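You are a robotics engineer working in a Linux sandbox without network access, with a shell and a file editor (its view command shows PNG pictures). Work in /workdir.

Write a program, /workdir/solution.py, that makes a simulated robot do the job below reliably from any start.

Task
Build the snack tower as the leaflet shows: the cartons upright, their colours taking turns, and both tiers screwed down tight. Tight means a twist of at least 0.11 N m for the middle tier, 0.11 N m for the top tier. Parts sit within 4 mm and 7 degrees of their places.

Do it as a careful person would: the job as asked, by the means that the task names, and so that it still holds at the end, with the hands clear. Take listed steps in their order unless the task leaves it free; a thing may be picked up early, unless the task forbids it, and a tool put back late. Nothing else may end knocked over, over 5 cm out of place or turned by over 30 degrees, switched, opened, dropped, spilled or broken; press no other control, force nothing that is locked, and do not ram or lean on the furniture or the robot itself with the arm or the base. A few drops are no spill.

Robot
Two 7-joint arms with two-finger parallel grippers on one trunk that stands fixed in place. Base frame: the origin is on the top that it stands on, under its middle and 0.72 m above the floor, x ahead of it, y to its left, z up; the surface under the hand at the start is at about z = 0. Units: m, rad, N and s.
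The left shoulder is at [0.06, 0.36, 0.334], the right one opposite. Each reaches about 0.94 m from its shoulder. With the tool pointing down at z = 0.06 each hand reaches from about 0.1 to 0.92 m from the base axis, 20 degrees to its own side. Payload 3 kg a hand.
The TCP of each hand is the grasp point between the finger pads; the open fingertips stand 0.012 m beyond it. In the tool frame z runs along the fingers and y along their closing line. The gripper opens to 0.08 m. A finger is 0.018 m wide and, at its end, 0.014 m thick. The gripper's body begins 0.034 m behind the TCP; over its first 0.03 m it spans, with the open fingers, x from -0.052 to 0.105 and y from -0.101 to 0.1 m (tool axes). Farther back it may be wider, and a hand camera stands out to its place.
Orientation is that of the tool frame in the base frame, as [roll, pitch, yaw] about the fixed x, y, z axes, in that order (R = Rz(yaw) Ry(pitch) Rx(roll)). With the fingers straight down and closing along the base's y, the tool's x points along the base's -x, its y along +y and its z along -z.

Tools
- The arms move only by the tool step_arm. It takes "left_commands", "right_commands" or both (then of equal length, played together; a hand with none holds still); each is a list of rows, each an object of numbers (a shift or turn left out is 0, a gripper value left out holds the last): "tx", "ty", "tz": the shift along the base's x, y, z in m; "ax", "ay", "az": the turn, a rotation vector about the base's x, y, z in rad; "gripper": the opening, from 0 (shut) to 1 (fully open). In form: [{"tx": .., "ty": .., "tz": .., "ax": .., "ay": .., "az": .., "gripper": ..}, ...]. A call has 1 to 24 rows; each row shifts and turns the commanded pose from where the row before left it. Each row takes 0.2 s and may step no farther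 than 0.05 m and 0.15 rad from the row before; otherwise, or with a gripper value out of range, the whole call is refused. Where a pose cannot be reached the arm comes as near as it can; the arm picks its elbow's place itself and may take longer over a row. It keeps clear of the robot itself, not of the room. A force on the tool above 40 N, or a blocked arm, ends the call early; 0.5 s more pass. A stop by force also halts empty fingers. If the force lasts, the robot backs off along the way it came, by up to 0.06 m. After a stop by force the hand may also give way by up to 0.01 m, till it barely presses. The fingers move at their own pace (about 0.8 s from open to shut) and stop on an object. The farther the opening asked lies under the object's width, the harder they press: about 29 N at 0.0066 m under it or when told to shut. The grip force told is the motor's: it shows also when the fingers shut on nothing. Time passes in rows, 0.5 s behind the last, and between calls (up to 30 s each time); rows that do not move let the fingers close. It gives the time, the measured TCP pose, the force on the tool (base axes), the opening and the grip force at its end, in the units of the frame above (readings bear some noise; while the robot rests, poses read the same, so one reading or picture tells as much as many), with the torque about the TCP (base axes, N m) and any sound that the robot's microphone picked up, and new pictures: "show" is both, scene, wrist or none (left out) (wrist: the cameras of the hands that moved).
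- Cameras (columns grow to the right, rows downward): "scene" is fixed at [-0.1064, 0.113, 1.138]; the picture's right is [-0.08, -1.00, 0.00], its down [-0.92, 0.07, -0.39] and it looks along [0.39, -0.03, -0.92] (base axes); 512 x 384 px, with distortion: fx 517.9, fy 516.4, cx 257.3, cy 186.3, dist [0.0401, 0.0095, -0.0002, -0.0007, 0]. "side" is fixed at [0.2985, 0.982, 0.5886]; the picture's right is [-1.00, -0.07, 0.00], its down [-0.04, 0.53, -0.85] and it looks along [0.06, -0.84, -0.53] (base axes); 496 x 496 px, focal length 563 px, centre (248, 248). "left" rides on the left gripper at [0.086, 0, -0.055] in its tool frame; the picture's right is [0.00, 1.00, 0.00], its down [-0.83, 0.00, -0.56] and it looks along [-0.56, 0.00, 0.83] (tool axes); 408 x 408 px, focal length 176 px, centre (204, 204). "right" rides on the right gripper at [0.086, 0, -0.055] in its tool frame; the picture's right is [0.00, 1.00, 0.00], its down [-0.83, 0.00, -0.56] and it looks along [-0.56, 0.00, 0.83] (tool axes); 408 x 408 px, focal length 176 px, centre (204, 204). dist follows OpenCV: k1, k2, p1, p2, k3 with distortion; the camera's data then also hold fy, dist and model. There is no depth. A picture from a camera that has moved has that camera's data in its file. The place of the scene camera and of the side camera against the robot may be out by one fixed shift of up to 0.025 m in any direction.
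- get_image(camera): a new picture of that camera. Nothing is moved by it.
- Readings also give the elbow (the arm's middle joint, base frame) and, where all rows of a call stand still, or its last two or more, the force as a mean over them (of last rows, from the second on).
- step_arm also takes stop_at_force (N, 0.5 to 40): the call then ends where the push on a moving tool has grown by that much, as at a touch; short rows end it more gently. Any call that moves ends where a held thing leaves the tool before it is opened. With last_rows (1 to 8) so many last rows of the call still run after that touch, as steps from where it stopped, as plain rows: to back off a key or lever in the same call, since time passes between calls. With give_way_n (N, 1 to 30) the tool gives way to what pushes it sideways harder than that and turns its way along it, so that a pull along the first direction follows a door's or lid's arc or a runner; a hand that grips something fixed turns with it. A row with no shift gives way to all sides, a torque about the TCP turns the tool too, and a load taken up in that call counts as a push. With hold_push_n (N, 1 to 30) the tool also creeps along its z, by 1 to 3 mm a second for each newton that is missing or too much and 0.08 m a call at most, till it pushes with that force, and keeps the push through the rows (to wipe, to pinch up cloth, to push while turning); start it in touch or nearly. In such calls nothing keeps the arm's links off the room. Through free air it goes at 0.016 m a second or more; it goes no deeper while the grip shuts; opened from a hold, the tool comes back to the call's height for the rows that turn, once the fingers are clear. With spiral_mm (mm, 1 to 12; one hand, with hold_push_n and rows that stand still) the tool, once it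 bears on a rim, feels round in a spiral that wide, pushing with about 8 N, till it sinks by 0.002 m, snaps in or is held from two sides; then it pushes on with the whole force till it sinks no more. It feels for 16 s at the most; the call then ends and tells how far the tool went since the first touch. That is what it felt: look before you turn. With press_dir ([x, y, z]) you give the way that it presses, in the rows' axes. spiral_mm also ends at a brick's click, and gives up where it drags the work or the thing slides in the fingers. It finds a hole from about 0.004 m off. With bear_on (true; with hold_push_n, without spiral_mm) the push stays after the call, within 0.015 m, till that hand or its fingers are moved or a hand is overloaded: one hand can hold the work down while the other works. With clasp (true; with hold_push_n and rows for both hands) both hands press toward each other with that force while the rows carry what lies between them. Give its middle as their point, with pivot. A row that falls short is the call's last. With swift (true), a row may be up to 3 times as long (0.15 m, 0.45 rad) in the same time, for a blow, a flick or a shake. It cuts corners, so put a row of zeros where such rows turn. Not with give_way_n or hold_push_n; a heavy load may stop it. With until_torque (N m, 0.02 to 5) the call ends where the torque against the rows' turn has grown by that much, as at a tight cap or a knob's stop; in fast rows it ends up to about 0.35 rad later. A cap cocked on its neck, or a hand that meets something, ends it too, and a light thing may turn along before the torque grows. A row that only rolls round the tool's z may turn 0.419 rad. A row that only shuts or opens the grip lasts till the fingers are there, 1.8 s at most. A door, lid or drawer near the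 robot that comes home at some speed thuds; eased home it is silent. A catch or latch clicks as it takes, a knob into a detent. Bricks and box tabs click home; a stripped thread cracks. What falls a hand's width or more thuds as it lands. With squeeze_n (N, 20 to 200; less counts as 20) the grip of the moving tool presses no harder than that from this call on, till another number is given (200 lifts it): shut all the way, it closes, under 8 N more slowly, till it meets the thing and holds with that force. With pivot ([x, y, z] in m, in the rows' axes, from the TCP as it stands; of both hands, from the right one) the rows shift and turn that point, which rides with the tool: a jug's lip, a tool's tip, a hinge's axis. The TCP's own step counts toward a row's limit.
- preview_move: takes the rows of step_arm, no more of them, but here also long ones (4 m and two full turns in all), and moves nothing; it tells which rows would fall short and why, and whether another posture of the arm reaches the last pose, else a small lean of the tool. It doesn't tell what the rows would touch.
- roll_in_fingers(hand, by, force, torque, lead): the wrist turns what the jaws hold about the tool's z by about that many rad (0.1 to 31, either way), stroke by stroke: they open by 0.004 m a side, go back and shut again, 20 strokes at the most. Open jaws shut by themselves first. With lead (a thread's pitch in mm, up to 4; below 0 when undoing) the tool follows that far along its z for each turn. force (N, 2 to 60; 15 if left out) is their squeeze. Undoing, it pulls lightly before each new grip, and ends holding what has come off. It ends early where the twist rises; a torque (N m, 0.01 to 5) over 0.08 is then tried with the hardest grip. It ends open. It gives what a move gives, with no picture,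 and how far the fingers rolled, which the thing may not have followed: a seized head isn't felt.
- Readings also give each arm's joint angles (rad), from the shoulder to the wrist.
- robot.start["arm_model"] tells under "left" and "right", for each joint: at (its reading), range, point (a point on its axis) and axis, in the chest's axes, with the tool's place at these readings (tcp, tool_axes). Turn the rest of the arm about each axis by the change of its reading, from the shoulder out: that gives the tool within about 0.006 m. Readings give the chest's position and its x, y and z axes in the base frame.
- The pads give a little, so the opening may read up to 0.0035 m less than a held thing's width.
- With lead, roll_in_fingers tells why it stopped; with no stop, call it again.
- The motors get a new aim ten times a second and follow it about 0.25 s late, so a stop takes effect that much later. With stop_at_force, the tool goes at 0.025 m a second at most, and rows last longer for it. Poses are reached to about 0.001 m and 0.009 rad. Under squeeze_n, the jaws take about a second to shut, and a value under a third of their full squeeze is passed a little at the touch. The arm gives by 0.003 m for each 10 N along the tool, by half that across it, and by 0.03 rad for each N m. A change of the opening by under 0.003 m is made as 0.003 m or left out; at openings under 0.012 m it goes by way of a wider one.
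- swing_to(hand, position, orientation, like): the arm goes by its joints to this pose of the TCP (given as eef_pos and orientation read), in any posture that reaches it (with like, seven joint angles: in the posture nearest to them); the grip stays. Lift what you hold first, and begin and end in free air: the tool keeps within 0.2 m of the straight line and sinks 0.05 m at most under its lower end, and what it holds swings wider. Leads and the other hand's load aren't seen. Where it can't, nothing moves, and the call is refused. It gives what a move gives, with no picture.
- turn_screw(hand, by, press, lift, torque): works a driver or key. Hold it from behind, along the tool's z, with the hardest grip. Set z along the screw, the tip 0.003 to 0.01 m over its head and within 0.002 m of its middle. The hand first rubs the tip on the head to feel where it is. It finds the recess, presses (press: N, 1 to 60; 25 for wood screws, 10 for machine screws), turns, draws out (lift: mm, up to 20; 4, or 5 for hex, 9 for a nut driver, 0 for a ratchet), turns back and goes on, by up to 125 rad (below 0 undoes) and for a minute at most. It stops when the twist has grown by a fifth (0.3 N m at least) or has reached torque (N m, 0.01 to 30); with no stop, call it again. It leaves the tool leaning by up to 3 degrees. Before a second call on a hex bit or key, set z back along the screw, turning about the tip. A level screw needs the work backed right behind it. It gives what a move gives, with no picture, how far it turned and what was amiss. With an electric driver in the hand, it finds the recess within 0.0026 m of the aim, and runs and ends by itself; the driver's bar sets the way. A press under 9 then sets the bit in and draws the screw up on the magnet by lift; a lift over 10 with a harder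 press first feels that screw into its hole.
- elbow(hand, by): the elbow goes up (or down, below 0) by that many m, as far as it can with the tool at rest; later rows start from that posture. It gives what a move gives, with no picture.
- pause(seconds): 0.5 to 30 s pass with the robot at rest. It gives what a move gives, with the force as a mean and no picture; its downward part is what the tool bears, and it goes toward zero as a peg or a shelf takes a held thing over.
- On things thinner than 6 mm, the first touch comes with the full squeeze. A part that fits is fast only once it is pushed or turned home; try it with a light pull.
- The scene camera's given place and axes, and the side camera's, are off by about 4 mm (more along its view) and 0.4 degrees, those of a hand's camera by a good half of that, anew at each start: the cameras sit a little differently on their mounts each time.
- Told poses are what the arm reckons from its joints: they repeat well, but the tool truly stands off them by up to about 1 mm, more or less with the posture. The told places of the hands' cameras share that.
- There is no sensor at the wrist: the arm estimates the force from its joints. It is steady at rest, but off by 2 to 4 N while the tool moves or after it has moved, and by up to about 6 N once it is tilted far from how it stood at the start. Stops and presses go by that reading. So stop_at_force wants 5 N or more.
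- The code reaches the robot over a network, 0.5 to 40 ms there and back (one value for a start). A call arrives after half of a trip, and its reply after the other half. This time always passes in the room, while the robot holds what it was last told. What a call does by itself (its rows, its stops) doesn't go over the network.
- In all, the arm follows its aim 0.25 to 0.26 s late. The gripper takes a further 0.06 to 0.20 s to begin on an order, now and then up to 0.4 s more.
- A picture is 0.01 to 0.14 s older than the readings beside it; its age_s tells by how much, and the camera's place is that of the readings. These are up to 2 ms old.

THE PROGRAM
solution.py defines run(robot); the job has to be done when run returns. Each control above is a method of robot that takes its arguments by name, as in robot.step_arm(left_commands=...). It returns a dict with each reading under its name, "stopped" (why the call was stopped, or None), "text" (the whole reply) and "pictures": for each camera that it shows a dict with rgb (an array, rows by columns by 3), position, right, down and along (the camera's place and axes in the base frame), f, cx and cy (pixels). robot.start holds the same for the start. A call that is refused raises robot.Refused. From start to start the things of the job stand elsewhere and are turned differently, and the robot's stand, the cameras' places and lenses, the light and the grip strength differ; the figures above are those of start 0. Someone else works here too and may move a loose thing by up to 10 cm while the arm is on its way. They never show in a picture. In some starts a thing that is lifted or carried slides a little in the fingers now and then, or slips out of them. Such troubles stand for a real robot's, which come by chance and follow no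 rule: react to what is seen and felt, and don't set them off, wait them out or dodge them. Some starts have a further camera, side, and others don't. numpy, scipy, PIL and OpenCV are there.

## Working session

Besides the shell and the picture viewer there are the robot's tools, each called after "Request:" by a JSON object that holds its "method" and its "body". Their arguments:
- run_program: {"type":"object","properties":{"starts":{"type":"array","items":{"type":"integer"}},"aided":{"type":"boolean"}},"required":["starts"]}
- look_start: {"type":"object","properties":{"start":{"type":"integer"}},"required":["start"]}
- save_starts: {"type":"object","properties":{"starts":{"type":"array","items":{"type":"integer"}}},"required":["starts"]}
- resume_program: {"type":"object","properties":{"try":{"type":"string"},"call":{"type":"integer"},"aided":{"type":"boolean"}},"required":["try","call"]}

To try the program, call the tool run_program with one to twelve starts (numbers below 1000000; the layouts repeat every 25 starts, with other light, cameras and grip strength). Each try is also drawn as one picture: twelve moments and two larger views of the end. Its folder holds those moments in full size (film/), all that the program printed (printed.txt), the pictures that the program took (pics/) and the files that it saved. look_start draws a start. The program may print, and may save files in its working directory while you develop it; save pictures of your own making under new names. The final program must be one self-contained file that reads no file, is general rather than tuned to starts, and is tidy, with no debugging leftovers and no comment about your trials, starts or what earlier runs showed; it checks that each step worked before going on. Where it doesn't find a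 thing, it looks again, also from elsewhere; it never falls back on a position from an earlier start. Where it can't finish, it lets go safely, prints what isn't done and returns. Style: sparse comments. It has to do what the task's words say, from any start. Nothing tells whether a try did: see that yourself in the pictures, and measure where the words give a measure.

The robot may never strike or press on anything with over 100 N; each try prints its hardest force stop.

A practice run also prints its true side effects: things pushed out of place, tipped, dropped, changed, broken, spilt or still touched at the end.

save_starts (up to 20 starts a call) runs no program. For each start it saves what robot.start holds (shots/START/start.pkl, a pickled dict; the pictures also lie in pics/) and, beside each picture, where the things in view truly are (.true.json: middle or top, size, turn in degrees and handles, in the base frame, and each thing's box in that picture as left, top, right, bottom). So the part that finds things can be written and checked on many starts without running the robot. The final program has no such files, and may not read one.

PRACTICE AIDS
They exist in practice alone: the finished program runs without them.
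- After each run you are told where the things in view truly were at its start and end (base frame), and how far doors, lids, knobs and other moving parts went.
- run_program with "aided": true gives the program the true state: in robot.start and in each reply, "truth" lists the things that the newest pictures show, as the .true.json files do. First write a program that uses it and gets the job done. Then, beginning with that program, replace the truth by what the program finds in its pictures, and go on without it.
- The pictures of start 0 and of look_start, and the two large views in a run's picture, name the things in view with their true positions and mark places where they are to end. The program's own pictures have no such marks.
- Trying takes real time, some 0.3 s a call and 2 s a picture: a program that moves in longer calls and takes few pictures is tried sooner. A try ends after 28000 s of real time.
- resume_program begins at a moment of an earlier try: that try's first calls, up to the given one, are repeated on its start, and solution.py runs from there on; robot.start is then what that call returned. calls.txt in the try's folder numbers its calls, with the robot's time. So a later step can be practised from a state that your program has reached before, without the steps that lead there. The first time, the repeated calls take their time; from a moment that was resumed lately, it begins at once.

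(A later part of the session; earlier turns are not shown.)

```bash
cd /workdir && cat src/s6_plan.py
```

```text
# ---------------------------------------------------------------- grasps

# The tool's pose in a thing's frame, the width it holds, how much more it needs to get there, and how poor a hold it is.
GRASP = np.dtype([('T', float, (4, 4)), ('width', float), ('spare', float), ('cost', float)])
FROM_PAD = DOWN @ at(z=-0.003)
PICK_PLAY, PUT_PLAY, PUSH_PLAY = (0.003, 0.008), (0.0025, 0.0045), (0.004,)
PAD_POINTS = np.stack(mesh(np.linspace(-0.0075, 0.0075, 6), [0], np.linspace(-0.0045, 0.0105, 6)), 1)


def grasp_rows(kind, T, width, cost, spare=0.0):
    rows = np.zeros(len(T), GRASP)
    rows['T'], rows['width'], rows['spare'], rows['cost'] = T, width, spare, cost
    rows = rows[rows['cost'] < 4]
    return rows[clearance(moved(hand_solids(width)[6:], rows['T']), SHAPES[kind].solids) > 0.007]


def carton_grasps(kind):
    found = []
    for frame in (np.eye(4), rz(np.pi / 2), rx(np.pi / 2), rx(-np.pi / 2)):
        half = np.abs(CARTONS[kind] @ axes(frame)) / 2
        if half[1] > 0.03:
            continue
        spots = [h - np.array([0.011, 0.006] if h > 0.015 else [0.006, 0.002]) for h in half[::2]]
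        x, z, pitch = mesh(*[np.r_[0, s, -s] for s in spots], np.arange(-180, 180, 10) * DEG)
        local = at(x, 0, z) @ ry(pitch) @ FROM_PAD
        bearing = np.clip((half - np.abs(apply(local, PAD_POINTS))).min(2) / 0.003 + 0.5, 0, 1).mean(1)
        T = frame @ local
        found.append(grasp_rows(kind, T, 2 * half[1], 2 * (1 - bearing) + 9 * (bearing < 0.5) + 15 * np.abs(x)))
    return np.concatenate(found)


def post_grasps(kind, width, heights):
    z, pitch = mesh(heights, np.arange(-50, 51, 10) * DEG)
    return grasp_rows(kind, at(z=z) @ ry(pitch) @ FROM_PAD, width, np.abs(pitch) + 50 * (z - heights[0]))


def hoop_grasps():
    yaw, pitch, flip = mesh(np.arange(-150, 151, 15) * DEG, np.arange(-30, 31, 15) * DEG, [0, np.pi])
    T = rz(yaw) @ at(0, HOOP_RADIUS, 0.014) @ ry(pitch) @ rz(flip) @ FROM_PAD
    return grasp_rows('hoop', T, 0.002, 4 * np.abs(pitch) + 1.5 * np.abs(np.cos(3 * yaw)) + 0.5 * np.abs(np.sin(yaw)))


def dipped(T, tool, hoop, angle):
    """A pose turned about its own origin so that the hoop's side away from the tool goes down."""
    return nudged(T, np.r_[0, 0, 0, angle * unit(cross(hoop[:3, 2], pos(hoop - tool)))])


def lollipop_grasps(T, ground):
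    """By the head or by the stick; fingers that come askew open wider and turn it as they shut."""
    def from_above(spot, lowest):
        yaw, pitch, low = mesh(np.arange(0, 360, 6) * DEG, np.arange(-60, 61, 10) * DEG, lowest)
        rise = 0.009 * (np.cos(pitch) + np.abs(np.sin(pitch))) + low
        G = inv(T) @ at(*spot) @ at(z=rise) @ rz(yaw) @ ry(pitch) @ FROM_PAD
        return G, np.arcsin(np.minimum(np.abs(G[:, 2, 1]), 0.99)), rise

    G, skew, rise = from_above(pos(T), np.array([0.003, 0.0055, 0.0092]) - HEAD)
    neck = np.maximum((0.009 * np.sin(skew) + 0.004) / np.cos(skew) - HEAD, 0)
    costs = 3 * np.sin(skew) ** 2 + (rise / 0.0055) ** 2 + 9 * (skew > 0.96) + 9 * (rise > 0.0077)
    found = [grasp_rows('lollipop', G, 2 * HEAD, costs, 2 * neck)]
    for along, low in ((0.034, -0.0037), (0.046, -0.0025)):
        spot = pos(T @ at(z=-along))
        G, skew, _ = from_above(spot, [max(low, ground(spot) + 0.0018 - spot[2])])
        costs = 30 * along + skew ** 2 + 9 * (skew > 1.1) + 9 * (np.abs(G[:, 2, 2]) > 0.75)
        found.append(grasp_rows('lollipop', G, 0.0036, costs, 0.02 * np.tan(skew)))
    return np.concatenate(found)


def roller_poses(T, face):
    """Shut fingertips on a lollipop's head: their end or its edge lies in a plane, trailing along that one's x."""
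    yaw, tilt = mesh(np.arange(4) * np.pi / 2, np.arange(-45, 46, 15) * DEG)
    across = np.where(np.cos(2 * yaw) > 0, 0.012, 0.009)
    tips = at(*pos(T)) @ face @ at(z=HEAD + 0.0015) @ rx(tilt) @ at(across - 0.019, across * np.sign(tilt))
    return grasp_rows('lollipop', inv(T) @ tips @ rz(yaw) @ DOWN @ at(z=-0.012), 0, 100 * across + np.abs(tilt), -2 * PUSH_PLAY[0])


def pusher_poses(thing, way, ground):
    """Shut fingers behind a thing, in the form of grasps."""
    leans = np.array([0, 20, -20, 40, -40]) * DEG
    yaw, pitch, roll, high, behind = mesh(np.arange(4) * np.pi / 2, leans, leans, [0.004, 0.0115], [0.014, 0.02, 0.028])
    T = at(*pos(thing.T)) @ way @ at(-extent(thing.solids[:1], way[None, None, :3, 0])[0, 0] - behind)
    T = T @ rz(yaw) @ ry(pitch) @ rx(roll) @ DOWN @ at(z=-0.008)
    corners = np.stack(mesh([-0.009, 0.009], [-0.0145, 0.0145], [0.012]), 1)
    T = raised(T, ground + high - apply(T, corners)[..., 2].min(1))
    touching = clearance(moved(hand_solids(0)[:6], T), thing.solids) < 0.003
    cost = 30 * behind + 60 * high + 0.5 * (np.abs(pitch) + np.abs(roll)) + 9 * touching
    return grasp_rows(thing.kind, inv(thing.T) @ T, 0, cost, -2 * PUSH_PLAY[0])


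GRASPS = {kind: carton_grasps(kind) for kind in CARTONS}
GRASPS.update(middle=post_grasps('middle', 0.03, [0.051]), top=post_grasps('top', 0.04, [0.023, 0.028]), hoop=hoop_grasps())


def alike(kind, poses):
    """Poses together with all those in which the thing looks the same."""
    count = {'hoop': 1, 'middle': 12, 'top': 12, 'lollipop': 24}.get(kind, 2)
    return (poses[..., None, :, :] @ around(count)).reshape(-1, 4, 4)


# ---------------------------------------------------------------- planning

HOVER = 0.09
# The hoop goes out of round in a squeeze, so it is carried canted in a gap between the pads.
HOOP_GAP, CANT = 0.005, 14 * DEG
SHUT_HAND = join(hand_solids(0)[:6], grown(hand_solids(0)[6:], 0.003))


def hand_at(T, width):
    """The hand's solids, with some room to spare round its body, for poses and openings."""
    solids = moved(SHUT_HAND, T)
    spread = (T[..., :3, 1] * np.asarray(width)[..., None] / 2)[..., None, :]
    solids['T'][..., :3, :3, 3] += spread
    solids['T'][..., 3:6, :3, 3] -= spread
    return solids


def room_solids(left_edge):
    return join(block((-1, 1), (-1.5, 1.5), (-0.2, 0)), block((0.705, 1), (-1.5, 1.5), (0, 1.5)), POLE,
                block((-1, 1), (left_edge + 0.015, 1.5), (0, 0.1)), block((-1, 1), (-1.5, left_edge - TABLE_WIDTH), (0, 1.5)))


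class Space:
    """What one arm has to keep clear of."""

    def __init__(self, hand, solids, other_q=PARKED):
        self.hand = hand
        other_arm = grown(arm_solids(OTHER[hand], other_q[None], SHUT_HAND)[0], 0.02)
        self.solids = join(solids, other_arm, FOOT[OTHER[hand]], ball(pos(SHOULDER[OTHER[hand]]), 0.125))

    def room(self, q, carried, limit=0.02):
        arm = arm_solids(self.hand, q, carried)
        arm['grow'][:, :len(LINK_BALLS)] += 0.006
        return np.minimum(clearance(arm[:, 8:], self.solids, limit),
                          clearance(arm[:, FIRST_FOREARM_BALL:], FOOT[self.hand], limit))

    def line(self, q, goal, carried):
        """The posture after a straight move to a pose, if the arm can make it without a touch."""
        path = follow(self.hand, q, goal)
        return path[-1] if path is not None and self.room(path[1:], carried, 0.002).min() > 0.0005 else None

    def swings(self, a, b, carried, least):
        q = np.linspace(a, b, int(np.abs((b - a) * [1, 1, 1, 1, 0.5, 0.5, 0.3]).max() / 0.04) + 3)
        return self.room(q[1:-1], carried, least + 0.001).min() >= least

    def hover(self, q, carried):
        """A posture above this one that a single swing joins to it, or None."""
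        T = tool_at(self.hand, q)
        for goal in (raised(T, HOVER), raised(T, HOVER / 3) @ at(z=-HOVER)):
            above = eased(self.hand, q, goal)
            if self.swings(q, above, carried, 0.002) and self.room(above[None], carried)[0] > 0.008:
                return above
        return None

    def retreats(self, q):
        T = tool_at(self.hand, q)
        home = unit(pos(SHOULDER[self.hand] - T) * (0.5, 1, 0))
        shifts = 0.06 * UP, 0.14 * UP, 0.24 * UP, 0.06 * UP + 0.13 * home
        folded = np.r_[q[0], READY[1:6], q[6]], np.r_[q[0], PARKED[1:4], q[4:]], np.r_[PARKED[:4], q[4:]]
        return [eased(self.hand, q, at(*shift) @ T) for shift in shifts] + list(folded)

    def route(self, start, end, carried):
        """Postures to swing through from one to another, or None."""
        room = self.room(np.array([start, end]), carried, 0.023).min()
        least = room - min(0.003, abs(room) / 2)
        if self.swings(start, end, carried, least):
            return [end]
        vias = [self.retreats(q) for q in (start, (start + end) / 2, end)]
        ways = [[start] + [q for q in way if q is not None] + [end] for way in itertools.product(*[[None] + v for v in vias])]
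        ways.sort(key=lambda way: (np.abs(np.diff(way, axis=0)).max(1) + 0.5).sum() + 4 * tool_at(self.hand, np.array(way))[:, 2, 3].max())
        for margin in (least, min(least, 0.004)):
            known = {}
            for way in ways:
                for a, b in zip(way, way[1:]):
                    if (id(a), id(b)) not in known:
                        known[id(a), id(b)] = self.swings(a, b, carried, margin)
                    if not known[id(a), id(b)]:
                        break
                else:
                    return way[1:]
        return None


class Visit:
    """A hand at a thing: the thing's pose, the grasp, the play beside each pad and the arm's postures."""

    def __init__(self, hand, kind, T, grasp, play):
        self.hand, self.kind, self.T, self.grasp = hand, kind, T, grasp
        self.opening = grasp['width'] + grasp['spare'] + 2 * play
        self.tool, self.load = T @ grasp['T'], moved(SHAPES[kind].solids, inv(grasp['T']))
        self.lift = 0.04 if kind == 'lollipop' and lean(T) < 0.3 else 0.026 + 0.15 * lean(T) * (kind == 'hoop')
        backs = np.arange(0.015, 0.051, 0.005)
        free = clearance(moved(block((-0.01, 0.01), (-0.03, 0.03), (-0.03, 0.012)), at(z=-backs)), self.load) > 0.004
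        self.back = at(z=-backs[free.argmax() if free.any() else -1])
        self.q = self.empty_hover = self.laden_hover = self.cost = None

    def reach(self, space):
        """Looks for a posture from which the arm can leave, both with the thing and without."""
        T, fingers = self.tool, hand_at(np.eye(4), self.opening)
        options = postures(self.hand, T)[:30]
        options = options[space.room(options, fingers[6:], 0.003) > 0.001] if len(options) else options
        for _ in range(3):
            if not len(options):
                break
            self.q, options = options[0], options[np.abs(options - options[0]).max(1) > 0.4]
            ends = space.line(self.q, T @ self.back, fingers), space.line(self.q, raised(T, self.lift), fingers)
            if self.kind == 'hoop':
                ends += space.line(self.q, dipped(raised(T, 0.01), T, self.T, -CANT), hand_at(np.eye(4), 0)[6:]),
            if all(end is not None for end in ends):
                self.empty_hover, self.laden_hover = space.hover(ends[0], fingers), space.hover(ends[1], join(fingers, self.load))
                if self.empty_hover is not None and self.laden_hover is not None:
                    return True
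        return False


class Station:
    """The costs of holding a thing at some poses, by hand, pose and grasp; checked only as far as needed."""

    def __init__(self, kind, grasps, poses, solids, plays, costs, mishaps):
        self.kind, self.grasps, self.poses, self.plays = kind, grasps, poses, plays
        self.solids = join(solids, *FOOT.values())
        self.spaces = [Space(hand, solids) for hand in HANDS]
        along = apply(placed(poses, 0), grasps['T'][:, :3, 2])
        tilt = np.arccos(np.clip(-along[..., 2], -1, 1))
        wrist = apply(poses, pos(grasps['T'])) - FLANGE[2, 3] * along
        reach = np.array([norm(wrist - pos(SHOULDER[hand])) for hand in HANDS])
        self.cost = 0.6 * tilt ** 2 + 6 * (reach - 0.48) ** 2 + 8 * np.maximum(0.32 - reach, 0) + costs
        for hand, tool in mishaps:
            away = norm(wrist - pos(tool @ inv(FLANGE))) + norm(apply(poses, pos(grasps['T'] @ MOUNT)) - pos(tool @ MOUNT))
            self.cost[HANDS.index(hand)] += np.exp(-(away / 0.1) ** 2)
        self.cost[(tilt > 95 * DEG) | (reach < 0.16) | (reach > 0.79)] = np.inf
        self.play, self.visits = np.zeros(tilt.shape), {}
        self.best = self.cost.min(1)

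    def fit_hand(self, p, g):
        tools, width = self.poses[p] @ self.grasps['T'][g], self.grasps['width'][g] + self.grasps['spare'][g]
        room = np.zeros((len(self.plays), len(p)))
        for k, play in enumerate(self.plays):
            wanted = room[k - 1] >= self.plays[k - 1] if k else np.ones(len(p), bool)
            room[k, wanted] = clearance(hand_at(tools[wanted], width[wanted] + 2 * play), self.solids, min(play, 0.005))
        self.play[p, g], room = np.array(self.plays)[room.argmax(0)], room.max(0)
        self.cost[:, p, g] += np.where(room < 0.0008, np.inf, 2 * (np.maximum(0.004 - room, 0) / 0.003) ** 2)
        self.best[:, np.unique(g)] = self.cost[:, :, np.unique(g)].min(1)

    def fit_arm(self, h, p, g):
        visit = self.visits[h, p, g] = Visit(HANDS[h], self.kind, self.poses[p], self.grasps[g], self.play[p, g])
        self.cost[h, p, g] += max(awkwardness(visit.q) - 1, 0) if visit.reach(self.spaces[h]) else np.inf
        visit.cost, self.best[h, g] = self.cost[h, p, g], self.cost[h, :, g].min()

    def settled(self, h, g, elsewhere):
        """Checks the most promising visit with this hand and grasp a step further; gives it once it has passed."""
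        p = self.cost[h, :, g].argmin()
        if not self.play[p, g]:
            near = np.union1d(np.argsort((self.best + elsewhere).min(0))[:300], [g])
            total = np.where(self.play[:, near] > 0, np.inf, (self.cost[:, :, near] + elsewhere[:, None, near]).min(0))
            total[p, near == g] = -1
            order = np.argsort(total, axis=None)[:min(300, np.isfinite(total).sum())]
            self.fit_hand(order // len(near), near[order % len(near)])
            return None
        if (h, p, g) not in self.visits:
            self.fit_arm(h, p, g)
        return self.visits[h, p, g] if np.isfinite(self.cost[h, p, g]) else None

    def ban(self, T):
        self.cost[:, (np.abs(self.poses[:, :3, 2:] - T[:3, 2:]) < 0.001).all((1, 2))] = np.inf
        self.best = self.cost.min(1)


class InHand:
    """Stands in for the station of a thing that is held already, and for the visit there."""
    cost = 0.0

    def __init__(self, hand, grasps):
        self.grasps, self.best = grasps, np.where(np.array(HANDS)[:, None] == hand, np.zeros(len(grasps)), np.inf)

    def settled(self, *_):
        return self


Move = namedtuple('Move', 'thing start end cost purpose', defaults=['aside'])


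def best_move(thing, source, target, most=np.inf):
    """The cheapest pair of visits that takes a thing from one station to another."""
    move = None
    for count in range(1000):
        total = source.best + target.best + source.grasps['cost']
        h, g = np.unravel_index(total.argmin(), total.shape)
        if not total[h, g] < (move.cost - 0.01 * count if move else most):
            break
        start = source.settled(h, g, target.best + source.grasps['cost'])
        end = start and target.settled(h, g, source.best + source.grasps['cost'])
        if end and (cost := start.cost + end.cost + source.grasps['cost'][g]) < (move.cost if move else most):
            move = Move(thing, start, end, cost)
    return move


def watch_postures(hand, solids, other_arm, marks):
    """Postures from which a hand's camera sees some marks, one above the other, closely and from sides well apart."""
    space, fingers, found = Space(hand, join(solids, other_arm.ravel())), hand_at(np.eye(4), 0.08), []
    blockers = join(grown(solids, 0.007 * (solids['grow'] != 0)), other_arm[1, :-11], other_arm[1, -5:])
    far, rise, roll, high = mesh([0.13, 0.16, 0.2], np.array([0, 15, 30]) * DEG, np.arange(8) * np.pi / 4, [0.1, 0.35, 0.6])
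    for side in around(18):
        tools = at(*marks[1]) @ side @ ry(np.pi / 2 + rise) @ at(z=-far) @ rz(roll) @ rx(-high) @ inv(MOUNT)
        x, y, z = np.moveaxis(apply(inv(tools @ MOUNT), marks), -1, 0)
        shown = ((np.abs(x) < z) & (-z < y) & (y < np.where(np.abs(x) < 0.3 * z, 0.65, -0.22) * z)).all(1)
        roomy = clearance(moved(fingers, tools), space.solids, 0.03) > 0.022
        costs, options = np.where(shown & roomy, 12 * far + tools[:, 2, 2], np.inf), []
        for k in [k for k in np.argsort(costs)[:30] if costs[k] < 3]:
            eye = pos(tools[k] @ MOUNT)
            if not blocked(eye, marks, blockers).any():
                arm_behind = blocked(eye, eye + 6 * (marks[1:3] - eye), other_arm[1]).mean()
                options += [(costs[k] + arm_behind + awkwardness(q), q, side[:3, 0]) for q in postures(hand, tools[k])[:1]]
        options.sort(key=lambda option: option[0])
        found += itertools.islice((option for option in options if space.room(option[1][None], fingers, 0.03)[0] > 0.02), 2)
    choices = [(sum(post[0] - 9 for post in posts) + sum(0.3 * np.abs(a[1] - b[1]).max() + 0.7 / (1.001 - abs(a[2] @ b[2]))
                                                         for a, b in itertools.combinations(posts, 2)), posts)
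               for count in (0, 2, 3) for posts in itertools.combinations(found, count)]
    return [post[1] for post in min(choices, key=lambda choice: choice[0])[1]]


def outlooks(solids, carried, points, weights, views):
    """Hands and postures, best first, whose cameras show most of some weighted points from sides not yet taken."""
    def shown(cameras):
        local = apply(inv(cameras), points)
        x, y, z = np.moveaxis(local, -1, 0)
        return (np.abs(x) < z) & (-z < y) & (y < 0.2 * z) & (norm(local) < 0.38)

    earlier = [(unit(pos(view.T) - points), shown(view.T)) for view in views]
    weights = weights * 0.4 ** sum(seen for _, seen in earlier)
    centre = points[(np.exp(-(norm(points[:, None] - points) / 0.12) ** 2) @ weights * weights).argmax()]
    yaw, tilt = mesh(np.arange(0, 360, 45) * DEG, np.array([-15, 10, 35]) * DEG)
    options = []
    for eye in centre + np.vstack([0.24 * UP, 0.21 * UP + 0.13 * around(8)[:, :3, 0], 0.19 * UP + 0.21 * around(8)[:, :3, 0]]):
        gains = weights * ~blocked(eye, points, solids, 0.8)
        for direction, seen in earlier:
            gains = gains * np.where(seen, np.clip(norm(unit(eye - points) - direction) / 0.6, 0, 1), 1)
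        tools = at(*eye) @ rz(yaw) @ ry(tilt) @ DOWN @ at(*-pos(MOUNT))
        gains = shown(tools @ MOUNT) @ (gains / norm(points - eye)) * np.cos(tilt)
        options += [(gain * liking, hand, T) for gain, T in zip(gains, tools) for hand, liking in zip(carried, (1, 0.6))]
    spaces = {hand: Space(hand, solids) for hand in carried}
    for _, hand, T in sorted(options, key=lambda option: -option[0]):
        q = postures(hand, T)[:1]
        if len(q) and awkwardness(q[0]) < 1.2 and spaces[hand].room(q, carried[hand], 0.04)[0] > 0.03:
            yield hand, q[0]
```

```bash
cd /workdir && cat src/s3_vision.py; cat mock.py; cat ma.sh sm.sh
```

```text
# ---------------------------------------------------------------- measuring in pictures

# Weights on log red, green and blue whose sum is higher on a paint than beside it.
TONES = {'red': (2.4, -2.0, -0.4), 'teal': (-2.4, 1.6, 0.8), 'pink': (1.2, -3.6, 2.4), 'yellow': (0, 2.6, -2.4),
         'purple': (0, -3.0, 3.0), 'orange': (3.2, -2.4, -0.8), 'brown': (0, -3.0, 0), 'beige': (-0.4, 0, 3.6),
         'white': (0, 0, 2.6), 'wood': (4.0, 0, -3.0), 'paper': (1.5, 1.5, 0), 'plain': (0, 0, 0)}
BODY_ROW = 342
MOUNT = at(0.0856, 0, -0.0546) @ ry(-34.22 * DEG) @ rz(np.pi / 2)


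def lookup(image, pixels):
    flat = pixels.reshape(-1, 2).astype(np.float32)
    padded = np.resize(flat, (-(-len(flat) // 512), 512, 2))
    values = cv2.remap(image, padded, None, cv2.INTER_LINEAR, borderMode=cv2.BORDER_CONSTANT)
    return values.reshape((-1,) + image.shape[2:])[:len(flat)].reshape(pixels.shape[:-1] + image.shape[2:])


class View:
    """A hand camera's picture, with what of the robot stood in its way."""

    def __init__(self, picture, blockers, skew=np.eye(4)):
        rgb = np.asarray(picture['rgb'], np.float32)
        pale = (np.ptp(rgb, axis=2) < 0.16 * rgb.max(2)) & (rgb.max(2) < 245)
        cast = rgb[pale].mean(0) if pale.sum() > 300 else np.ones(3, np.float32)
        self.rgb = rgb * np.clip(cast.mean() / cast, 0.95, 1.05)
        told = at(*picture['position'])
        told[:3, :3] = Rotation.from_matrix(np.array([picture[k] for k in ('right', 'down', 'along')]).T).as_matrix()
        self.T, self.tool = told @ skew, told @ inv(MOUNT)
        self.f, self.centre = picture['f'], np.array([picture['cx'], picture['cy']]) - 0.5
        self.blockers, self.last_row = blockers, BODY_ROW

    def project(self, points):
        local = (points - pos(self.T)) @ axes(self.T)
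        depth = np.maximum(local[..., 2], 1e-4)
        return local[..., :2] * (self.f / depth)[..., None] + self.centre, depth

    def shows(self, pixels, margin=3):
        return ((pixels > margin) & (pixels < np.array([self.rgb.shape[1] - 1, self.last_row]) - margin)).all(-1)


def open_edges(view, shape, T, others, most=160):
    """The edge samples of a posed shape that a view shows."""
    e, R, eye = shape.edges, axes(T).T, pos(view.T)
    p = apply(T, e['p'])
    facing_a, facing_b = dot(e['a'] @ R, unit(p - eye)), dot(e['b'] @ R, unit(p - eye))
    inner = (facing_a < -0.12) & (facing_b < -0.12)
    index = np.flatnonzero((inner | (facing_a * facing_b <= 0)) & view.shows(view.project(p)[0]))
    index = index[np.linspace(0, len(index) - 1, min(len(index), most)).astype(int)]
    e, p, inner = e[index], p[index], inner[index]
    tangent = e['tangent'] @ R
    ray = p - eye - tangent * dot(p - eye, tangent)[:, None]
    normal = unit(cross(tangent, ray))
    normal[dot(normal, (e['a'] + e['b']) @ R) < 0] *= -1
    k = np.minimum(e['radius'] / np.maximum(norm(ray), 1e-6), 1)[:, None]
    normal = normal * np.sqrt(1 - k * k) - k * unit(ray)
    p = p + normal * e['radius'][:, None]
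    pixel, depth = view.project(p)

    sight = unit(pos(T) - eye)
    others = join(others, view.blockers)
    others = others[norm(cross(pos(others['T']) - eye, sight)) < norm(others['half']) + others['grow'] + shape.radius]
    solids = join(moved(shape.solids, T), others)
    enter, leave = ray_spans(eye, p + normal * 0.0002 - eye, solids)
    hit = (enter < leave) & (leave > 0)
    hit[np.arange(len(e)), e['owner']] = False
    paint = shape.solids['paint'][e['owner']]
    behind = np.where(hit, enter, 9).argmin(1)
    alike = hit.any(1) & (solids['paint'][behind] == paint)
    clear = ~(hit & (enter < 1 - 0.002 / depth[:, None])).any(1) & view.shows(pixel) & (k[:, 0] < 0.9)
    flat = (normal @ axes(view.T))[:, :2]
    found = dict(index=index, p=p, normal=normal, pixel=pixel, across=unit(flat), paint=paint, rim=~inner,
                 plain=inner | alike | (paint == 'plain'), gain=view.f / depth / np.maximum(norm(flat), 1e-6))
    return {name: value[clear] for name, value in found.items()}


def match_edges(view, e, window):
    """How many pixels outward of each sample the picture's edge lies, and how clear it is."""
    if not len(e['p']):
        return np.zeros(0), np.zeros(0)
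    steps = np.arange(-np.ceil(window) - 2, np.ceil(window) + 2.1, 0.5)
    line = e['pixel'][:, None] + steps[:, None] * e['across'][:, None]
    beside = (e['across'][:, ::-1] * (0.7, -0.7))[:, None]
    strip = np.clip(np.stack([line - beside, line, line + beside]), 0, view.rgb.shape[1] - 1)
    rgb = lookup(view.rgb, strip).mean(0)
    logs = np.log(rgb + 10)
    jump = logs[:, :-6] - logs[:, 6:]
    slope = norm(rgb[:, 2:-4] - rgb[:, 4:-2])
    tone = np.array([TONES[paint] for paint in e['paint']])
    strength = np.tanh(np.where(e['plain'][:, None], 2.0 * norm(jump), dot(jump, tone[:, None])))
    before, here, after = slope[:, :-2], slope[:, 1:-1], slope[:, 2:]
    steps, strength = steps[4:-4], strength[:, 1:-1] * ((here >= before) & (here > after))
    strength = strength * (here > 0.7 * ndimage.maximum_filter1d(here * (strength > 0.2), 7, axis=1))
    best = np.arange(len(rgb)), (strength * np.exp(-0.5 * (steps / window) ** 2)).argmax(1)
    bend = np.minimum(before[best] - 2 * here[best] + after[best], -1e-6)
    shift = steps[best[1]] + 0.25 * np.clip((before[best] - after[best]) / bend, -1, 1)
    return shift, np.clip((strength[best] - 0.15) / 0.45, 0, 1)


def spread_of(shift, spin):
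    return np.diag(1 / np.concatenate([np.broadcast_to(shift, 3), np.broadcast_to(spin, 3)]) ** 2)


LOOSE = spread_of(0.02, 0.4)


def fit_pose(shape, T, views, others, windows=(4, 2.5, 1.5), prior=None, weight=LOOSE):
    """Moves a pose till the shape's edges lie on those in the views; also gives the share that do."""
    prior = T if prior is None else prior
    quality, n = 0.0, 6 + len(views)
    # One more unknown for each view: how much blur and shade swell the outline.
    stiffness = np.eye(n) / 0.2 ** 2
    stiffness[:6, :6] = weight
    for window in windows:
        rows = [(np.zeros((0, n)), [], [], [], [])]
        for view, column in zip(views, np.eye(len(views))):
            e = open_edges(view, shape, T, others, most=max(90, 420 // len(views)))
            shift, clear = match_edges(view, e, window)
            J = e['gain'][:, None] * np.hstack([e['normal'], cross(e['p'] - pos(T), e['normal'])])
            trust = clear * np.where(e['plain'], 0.5, 1) * min(1, 50 / max(len(shift), 1)) / 0.5 ** 2
            rows.append((np.hstack([J, np.outer(e['rim'], column)]), shift, trust, clear, np.where(e['plain'], 0.25, 1)))
        J, shift, trust, clear, share = (np.concatenate(column) for column in zip(*rows))
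        if len(shift) < 8:
            return T, 0.0
        pull, step = np.r_[offset(prior, T), np.zeros(len(views))], np.zeros(n)
        for scale in window * np.array([1.0, 0.6, 0.45, 0.35, 0.35]):
            w = trust / (1 + ((shift - J @ step) / scale) ** 2) ** 1.5
            step = np.linalg.solve(J.T @ (J * w[:, None]) + stiffness, J.T @ (w * shift) + stiffness @ pull)
        T = nudged(T, step[:6])
        quality = float((share * clear * np.exp(-0.5 * ((shift - J @ step) / 0.8) ** 2)).sum() / (share.sum() + 4))
    return T, quality


def camera_skew(pictures, width):
    """How a hand camera sits off its told place, from where it sees its own fingers."""
    views = [View(picture, join()) for picture in pictures]
    for view in views:
        view.T, view.last_row = MOUNT, view.rgb.shape[0]
    fingers = finger_shape(width, inv(MOUNT))
    e = open_edges(views[0], fingers, MOUNT, join())
    shifts = np.stack(mesh(*[np.arange(-0.009, 0.0091, 0.001)] * 3), 1)
    pixels = views[0].project(e['p'] + shifts[:, None])[0]
    tone = np.log(np.median([view.rgb[..., 2] for view in views], 0) + 10)
    steps = np.tanh(2 * (lookup(tone, pixels - 1.5 * e['across']) - lookup(tone, pixels + 1.5 * e['across'])))
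    T = at(*shifts[steps.sum(1).argmax()]) @ MOUNT
    T, quality = fit_pose(fingers, T, views, join(), (2.5, 1.5, 1), MOUNT, spread_of(0.003, 0.0012))
    return inv(T) @ MOUNT if quality > 0.3 else np.eye(4)


def camera_twist(things, views):
    """The turn of a hand camera about its TCP, which the fingers can't show, that makes its views agree."""
    H, g = np.eye(3) / 0.004 ** 2, np.zeros(3)
    for thing in things:
        others = join(*[other.solids for other in things if other is not thing])
        A, b = np.zeros((9, 9)), np.zeros(9)
        for view in views:
            e = open_edges(view, thing.shape, thing.T, others, 60)
            shift, clear = match_edges(view, e, 2)
            twist = -cross(e['p'] - pos(view.tool), e['normal']) @ axes(view.tool)
            J = e['gain'][:, None] * np.hstack([e['normal'], cross(e['p'] - pos(thing.T), e['normal']), twist])
            w = 2 * clear / (1 + shift ** 2) ** 1.5
            A, b = A + J.T @ (J * w[:, None]), b + J.T @ (w * shift)
        K = A[6:, :6] @ inv(A[:6, :6] + LOOSE)
        H, g = H + A[6:, 6:] - K @ A[:6, 6:], g + b[6:] - K @ b[:6]
    return nudged(np.eye(4), np.r_[0, 0, 0, np.linalg.solve(H, g)])
"""mock.py layout [trouble seed]: kinematic stand-in for the simulator; log in runs/m<layout>/out.txt"""
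import glob, sys, os, pickle, time
S=int(sys.argv[1]); SEED=int(sys.argv[2]) if len(sys.argv)>2 else 0
d=f'/workdir/runs/m{S}'; os.system(f'rm -rf {d}; mkdir -p {d}'); os.chdir(d)
exec(''.join(open(f).read() for f in sorted(glob.glob('/workdir/src/s[0-9]*.py')))+open('/workdir/hooks.py').read()+'_LIMIT=500\n')
RGB=dict(red=(160,45,45),teal=(30,120,115),pink=(205,105,160),yellow=(205,170,40),purple=(105,55,150),orange=(200,75,35),brown=(55,42,35),beige=(165,158,145),white=(215,215,215),wood=(165,125,85),paper=(205,203,195),plain=(110,70,40),gold=(170,135,45),table=(62,64,67))
class Mock:
    class Refused(Exception): pass
    def __init__(s):
        s.w=Scene(); s.w.things=[Thing(k,T) for k,T in pickle.load(open(f'/workdir/worlds/{S}.pkl','rb'))]
        st=pickle.load(open(f'/workdir/shots/{S}/start.pkl','rb')); s.q={h:np.array(st[h+'_joint angles']) for h in HANDS}; s.wd={h:.08 for h in HANDS}
        s.held=None; s.t=0; s.rng=np.random.default_rng(SEED); s.notes=[]; s.start=s.reply(); s.moves=1
        for t in s.w.things: t.turned=0
    def note(s,m):
        _log('MOCK',m)
        if m not in s.notes: s.notes.append(m)
    def reply(s,stopped=None):
        s.t+=1; r=dict(time_s=s.t,stopped=stopped,text='',truth=[dict(name=t.kind,centre=_centre(t),tilt=round(lean(t.T)/DEG)) for t in s.w.things])
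        for h in HANDS:
            T=tool_at(h,s.q[h]); r.update({h+'_eef_pos':pos(T).tolist(),h+'_orientation':Rotation.from_matrix(axes(T)).as_euler('xyz').tolist(),h+'_ft_force':[0,0,0],h+'_torque':[0,0,s.tq if hasattr(s,'tq') else 0],h+'_width':s.wd[h],h+'_joint angles':s.q[h].tolist(),h+'_gripper_force':0})
        return r
    def get_image(s,camera):
        T=tool_at(camera,s.q[camera]); C=T@MOUNT; eye=pos(C); v,u=np.mgrid[:408,:408]; D=np.stack([(u-203.5)/176,(v-203.5)/176,0*u+1.],-1)@axes(C).T
        Z=np.where(D[...,2]<0,-(eye[2]+.0005)/np.minimum(D[...,2],-1e-6),9.); im=np.zeros((408,408,3))+RGB['table']; im[Z>1.2]=(170,172,168)
        for kind,sol in [(t.kind,t.solids) for t in s.w.things]+[('hand',moved(hand_solids(s.wd[camera])[:7],T))]:
            for k in range(len(sol)):
                o=sol[k]; c=apply(inv(C)@o['T'],np.stack(mesh(*[[-1,1]]*3),1)*(o['half']+o['grow']))
                if c[:,2].max()<.005: continue
                px=c[:,:2]/np.maximum(c[:,2:],.002)*176+204; a=np.clip(px.min(0)-1,0,408).astype(int); b=np.clip(px.max(0)+2,0,408).astype(int); sl=slice(a[1],b[1]),slice(a[0],b[0]); d=D[sl].reshape(-1,3)
                if not len(d): continue
                en,lv=[x[:,0] for x in ray_spans(eye,d,sol[k:k+1])]; hit=(en<lv)&(en>0)&(en<Z[sl].ravel()+.003*(o['half'][2]<.0002 and o['round']))
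                p=apply(inv(o['T']),eye+d[hit]*en[hit,None]); n=np.eye(3)[(np.abs(p)-o['half']).argmax(1)]*np.sign(p) if o['half'].any() else unit(p)
                if o['round']: n=np.where((np.abs(p[:,2])>o['half'][2]-1e-6)[:,None],UP*np.sign(p[:,2:]),unit(p*(1,1,0)))
                col=np.zeros((len(p),3))+RGB['gold' if kind=='base' and k<2 else o['paint'] or {'lollipop':'orange','hand':'white'}.get(kind,'beige')]
                if kind in CARTONS: col[(np.abs(n[:,1])>.5)&(np.hypot(p[:,0],p[:,2]+.185*CARTONS[kind][2])<.3*CARTONS[kind][0])]=(215,205,185)
                m=hit.reshape(Z[sl].shape); Z[sl][m]=en[hit]; im[sl][m]=col*(.75+.25*n@axes(o['T']).T@(.3,.2,.93))[:,None]
        im=cv2.GaussianBlur(im,None,.8)+s.rng.normal(0,1.5,im.shape)
        return dict(pictures={camera:dict(rgb=im.clip(0,255).astype(np.uint8),position=eye,right=C[:3,0],down=C[:3,1],along=C[:3,2],f=176,cx=204,cy=204)})
    def goto(s,h,q,pushing=False):
        was=tool_at(h,s.q[h]); s.q[h]=q; T=tool_at(h,q)
        if s.held and s.hh==h: s.held.T=T@s.hold
        A=join(arm_solids(h,q[None],hand_solids(s.wd[h]))[0][8:],*([s.held.solids] if s.held and not s.held.seated and not pushing else []))
        for t in s.w.things:
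            if t is not s.held and (c:=clearance(A[None],t.solids,.001)[0])<0:
                if pushing and s.wd[h]==0 and t in s.w.loose():
                    if t.kind=='lollipop' and pushing!=10:
                        if pushing==20: e=at(*pos(t.T@at(z=-STICK))); t.T=e@rz(cross(t.T[:3,2],pos(T-was))[2]/2/STICK)@inv(e)@t.T; t.T[2,3]=s.w.ground(pos(t.T))+HEAD
                    else: t.T=at(*pos(T-was)*(1,1,0))@t.T
                elif c<-.0025: s.note(f'HIT {t.kind}')
    def drop(s):
        t,s.held=s.held,None; step=STEP_OF[t.kind]
        if t.seated: return
        for seat in (s.w.carrier(t.kind).T@step.seats):
            e=inv(seat)@t.T
            if norm(pos(e)[:2])<.004 and -.004<e[2,3]<step.release+.004: t.seated=True; t.T=raised(seat@rz(heading(e)),.0045*(t.kind in TIERS)); return
        if t.kind=='lollipop': t.T=at(*pos(t.T))@rz(np.arctan2(t.T[1,2],t.T[0,2]))@ry(82*DEG)
        low=t.solids[:1]; gap=low['T'][0,2,3]-extent(low,UP[None,None])[0,0]-s.w.ground(pos(t.T)[None])[0]
        if gap>.02:
            s.note('FELL '+t.kind)
            for r in np.arange(0,.2,.002):
                p=pos(t.T)*(1,1,0)+rz(s.rng.uniform(0,7))[:3,0]*r; T=at(*p)@at(z=s.w.ground(p[None])[0])@rz(s.rng.uniform(0,7))
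                T=T@at(z=CARTONS[t.kind][1]/2)@rx(np.pi/2) if t.kind in CARTONS else T@at(z=HEAD)@ry(82*DEG) if t.kind=='lollipop' else T
                if clearance(moved(t.shape.solids,raised(T,.003))[None],s.w.solids(t))[0]>.001: break
            t.T=T
        else: t.T=raised(t.T,-gap)
    def trouble(s,h):
        if not SEED: return
        if s.held and not s.held.seated and s.rng.random()<.04:
            s.hold=at(s.rng.normal(0,.002),0,s.rng.uniform(0,.004))@ry(s.rng.normal(0,.12)*(1,.4)[s.held.kind not in CARTONS])@s.hold; s.held.T=tool_at(h,s.q[h])@s.hold; s.note('slid '+s.held.kind)
        if s.held and not s.held.seated and s.rng.random()<.025: s.note('slip '+s.held.kind); s.drop(); s.wd[h]=0; return 'the held thing left the tool'
        if s.moves and s.rng.random()<.015:
            t=min(s.w.loose()+s.w.of('base'),key=lambda t:norm(pos(t.T-tool_at(h,s.q[h])))+9*(t is s.held)); grp=s.w.tower() if t.kind=='base' else [t]
            for _ in range(50):
                M=at(*pos(t.T)+rz(s.rng.uniform(0,7))[:3,0]*s.rng.uniform(.03,.1))@rz(s.rng.normal(0,.2))@at(*-pos(t.T))
                if s.w.ground(pos(M@t.T)[None])==s.w.ground(pos(t.T)[None]) and clearance(moved(solids_of(grp),raised(M,.004))[None],join(s.w.solids(*grp),moved(hand_solids(.08),tool_at(h,s.q[h]))))[0]>.003:
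                    for g in grp: g.T=M@g.T
                    s.moves-=1; s.note('moved '+t.kind); break
    def swing_to(s,hand,position,orientation,like):
        for q in np.linspace(s.q[hand],like,8)[1:]: s.goto(hand,q)
        return s.reply(s.trouble(hand))
    def pause(s,seconds): return s.reply()
    def step_arm(s,left_commands=(),right_commands=(),until_torque=None,swift=False,stop_at_force=None,**k):
        s.tq=0
        for h,rows in (('left',left_commands),('right',right_commands)):
            if len(rows)>24: raise s.Refused('too many rows')
            for r in rows:
                w=np.array([r.get(n,0) for n in ('tx','ty','tz','ax','ay','az')],float); T=tool_at(h,s.q[h])
                if norm(w[:3])>.05*(1+2*swift) or norm(w[3:])>(.45 if swift else .419 if not w[:5].any() else .15): raise s.Refused('row too long')
                if s.held and s.held.kind in TIERS and until_torque:
                    s.held.seated=True
                    if s.held.turned>18.8 and w[5]<0: s.tq=.5; return s.reply('stopped in row 1: the torque')
                    s.held.turned-=w[5]; w[2]=w[5]*.0015/6.283
                q=s.q[h]
                for aim in [nudged(T,w*f) for f in (.25,.5,.75,1,1,1)]: J,e=jacobian(h,q,aim); q=q+J@np.linalg.solve(J.T@J+1e-6*np.eye(6),e)
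                if joint_margin(q)<0: s.note('LIMIT'); return s.reply()
                s.goto(h,q,stop_at_force)
                if 'gripper' in r:
                    if r['gripper']>0.07:
                        if s.held and s.hh==h: s.drop()
                        s.wd[h]=r['gripper']*.08
                    elif not s.held:
                        jaw=moved(block((-.007,.007),(-s.wd[h]/2,s.wd[h]/2),(-.002,.012)),T); s.wd[h]=0
                        for t in s.w.of(*STEP_OF):
                            if clearance(jaw[None],t.solids)[0]<0:
                                s.held,s.hh,s.hold=t,h,inv(T)@t.T; s.wd[h]={'hoop':.005,'middle':.0298,'top':.039,'lollipop':.0197 if norm(pos(s.hold))<.02 else .003}.get(t.kind) or float(CARTONS[t.kind][np.abs(s.hold[1,:3]).argmax()])
                                if t.kind=='lollipop':
                                    d=float(np.clip(-pos(s.hold)@s.hold[:3,2],-1,0))*(s.wd[h]<.01); H=s.hold@at(z=d); z=H[:3,2]; s.hold=nudged(H,np.r_[0,0,0,unit(cross(z,z*(1,0,1)))*abs(np.arcsin(z[1]))])@at(z=-d)
                                if t.kind!='hoop': s.hold[1,3]=0
        return s.reply()
camera_skew=lambda *a: np.eye(4)
R=Mock(); run(R); L=open('out.txt').read()
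print(S,SEED,'left:',[t.kind for t in R.w.loose()],'turned',[round(t.turned) for t in R.w.of(*TIERS)],'calls',R.t,'setbacks',L.count('SETBACK'),'aside',L.count('PUT aside'),'push',L.count('MOVE push'),R.notes,f'{time.time()-_T0:.0f}s')
#!/bin/bash
# ma.sh seed layouts...
export OMP_NUM_THREADS=1; cd /workdir; s=$1; shift
echo "$@" | tr ' ' '\n' | xargs -P2 -I{} sh -c "timeout 560 python mock.py {} $s | tail -1 | sed \"s/'HIT \(base\|middle\|top\|parts board\)',\? \?//g; s/'//g\""
for l in "$@"; do echo -n "$l: "; grep -h 'SETBACK\|CRASH' runs/m$l/out.txt | cut -c8-40 | sort | uniq -c | tr -s ' \n' ' '; echo; done
#!/bin/bash
cd /workdir; for d in runs/$1_start*; do echo -n "${d#runs/}: aside $(grep -c 'PUT aside' $d/out.txt) push $(grep -c 'MOVE push' $d/out.txt) $(grep END $d/out.txt | grep -o 'real.*') |"; grep -h 'SETBACK\|CRASH' $d/out.txt | cut -c8-40 | sort | uniq -c | tr -s ' \n' ' '; echo; done
```

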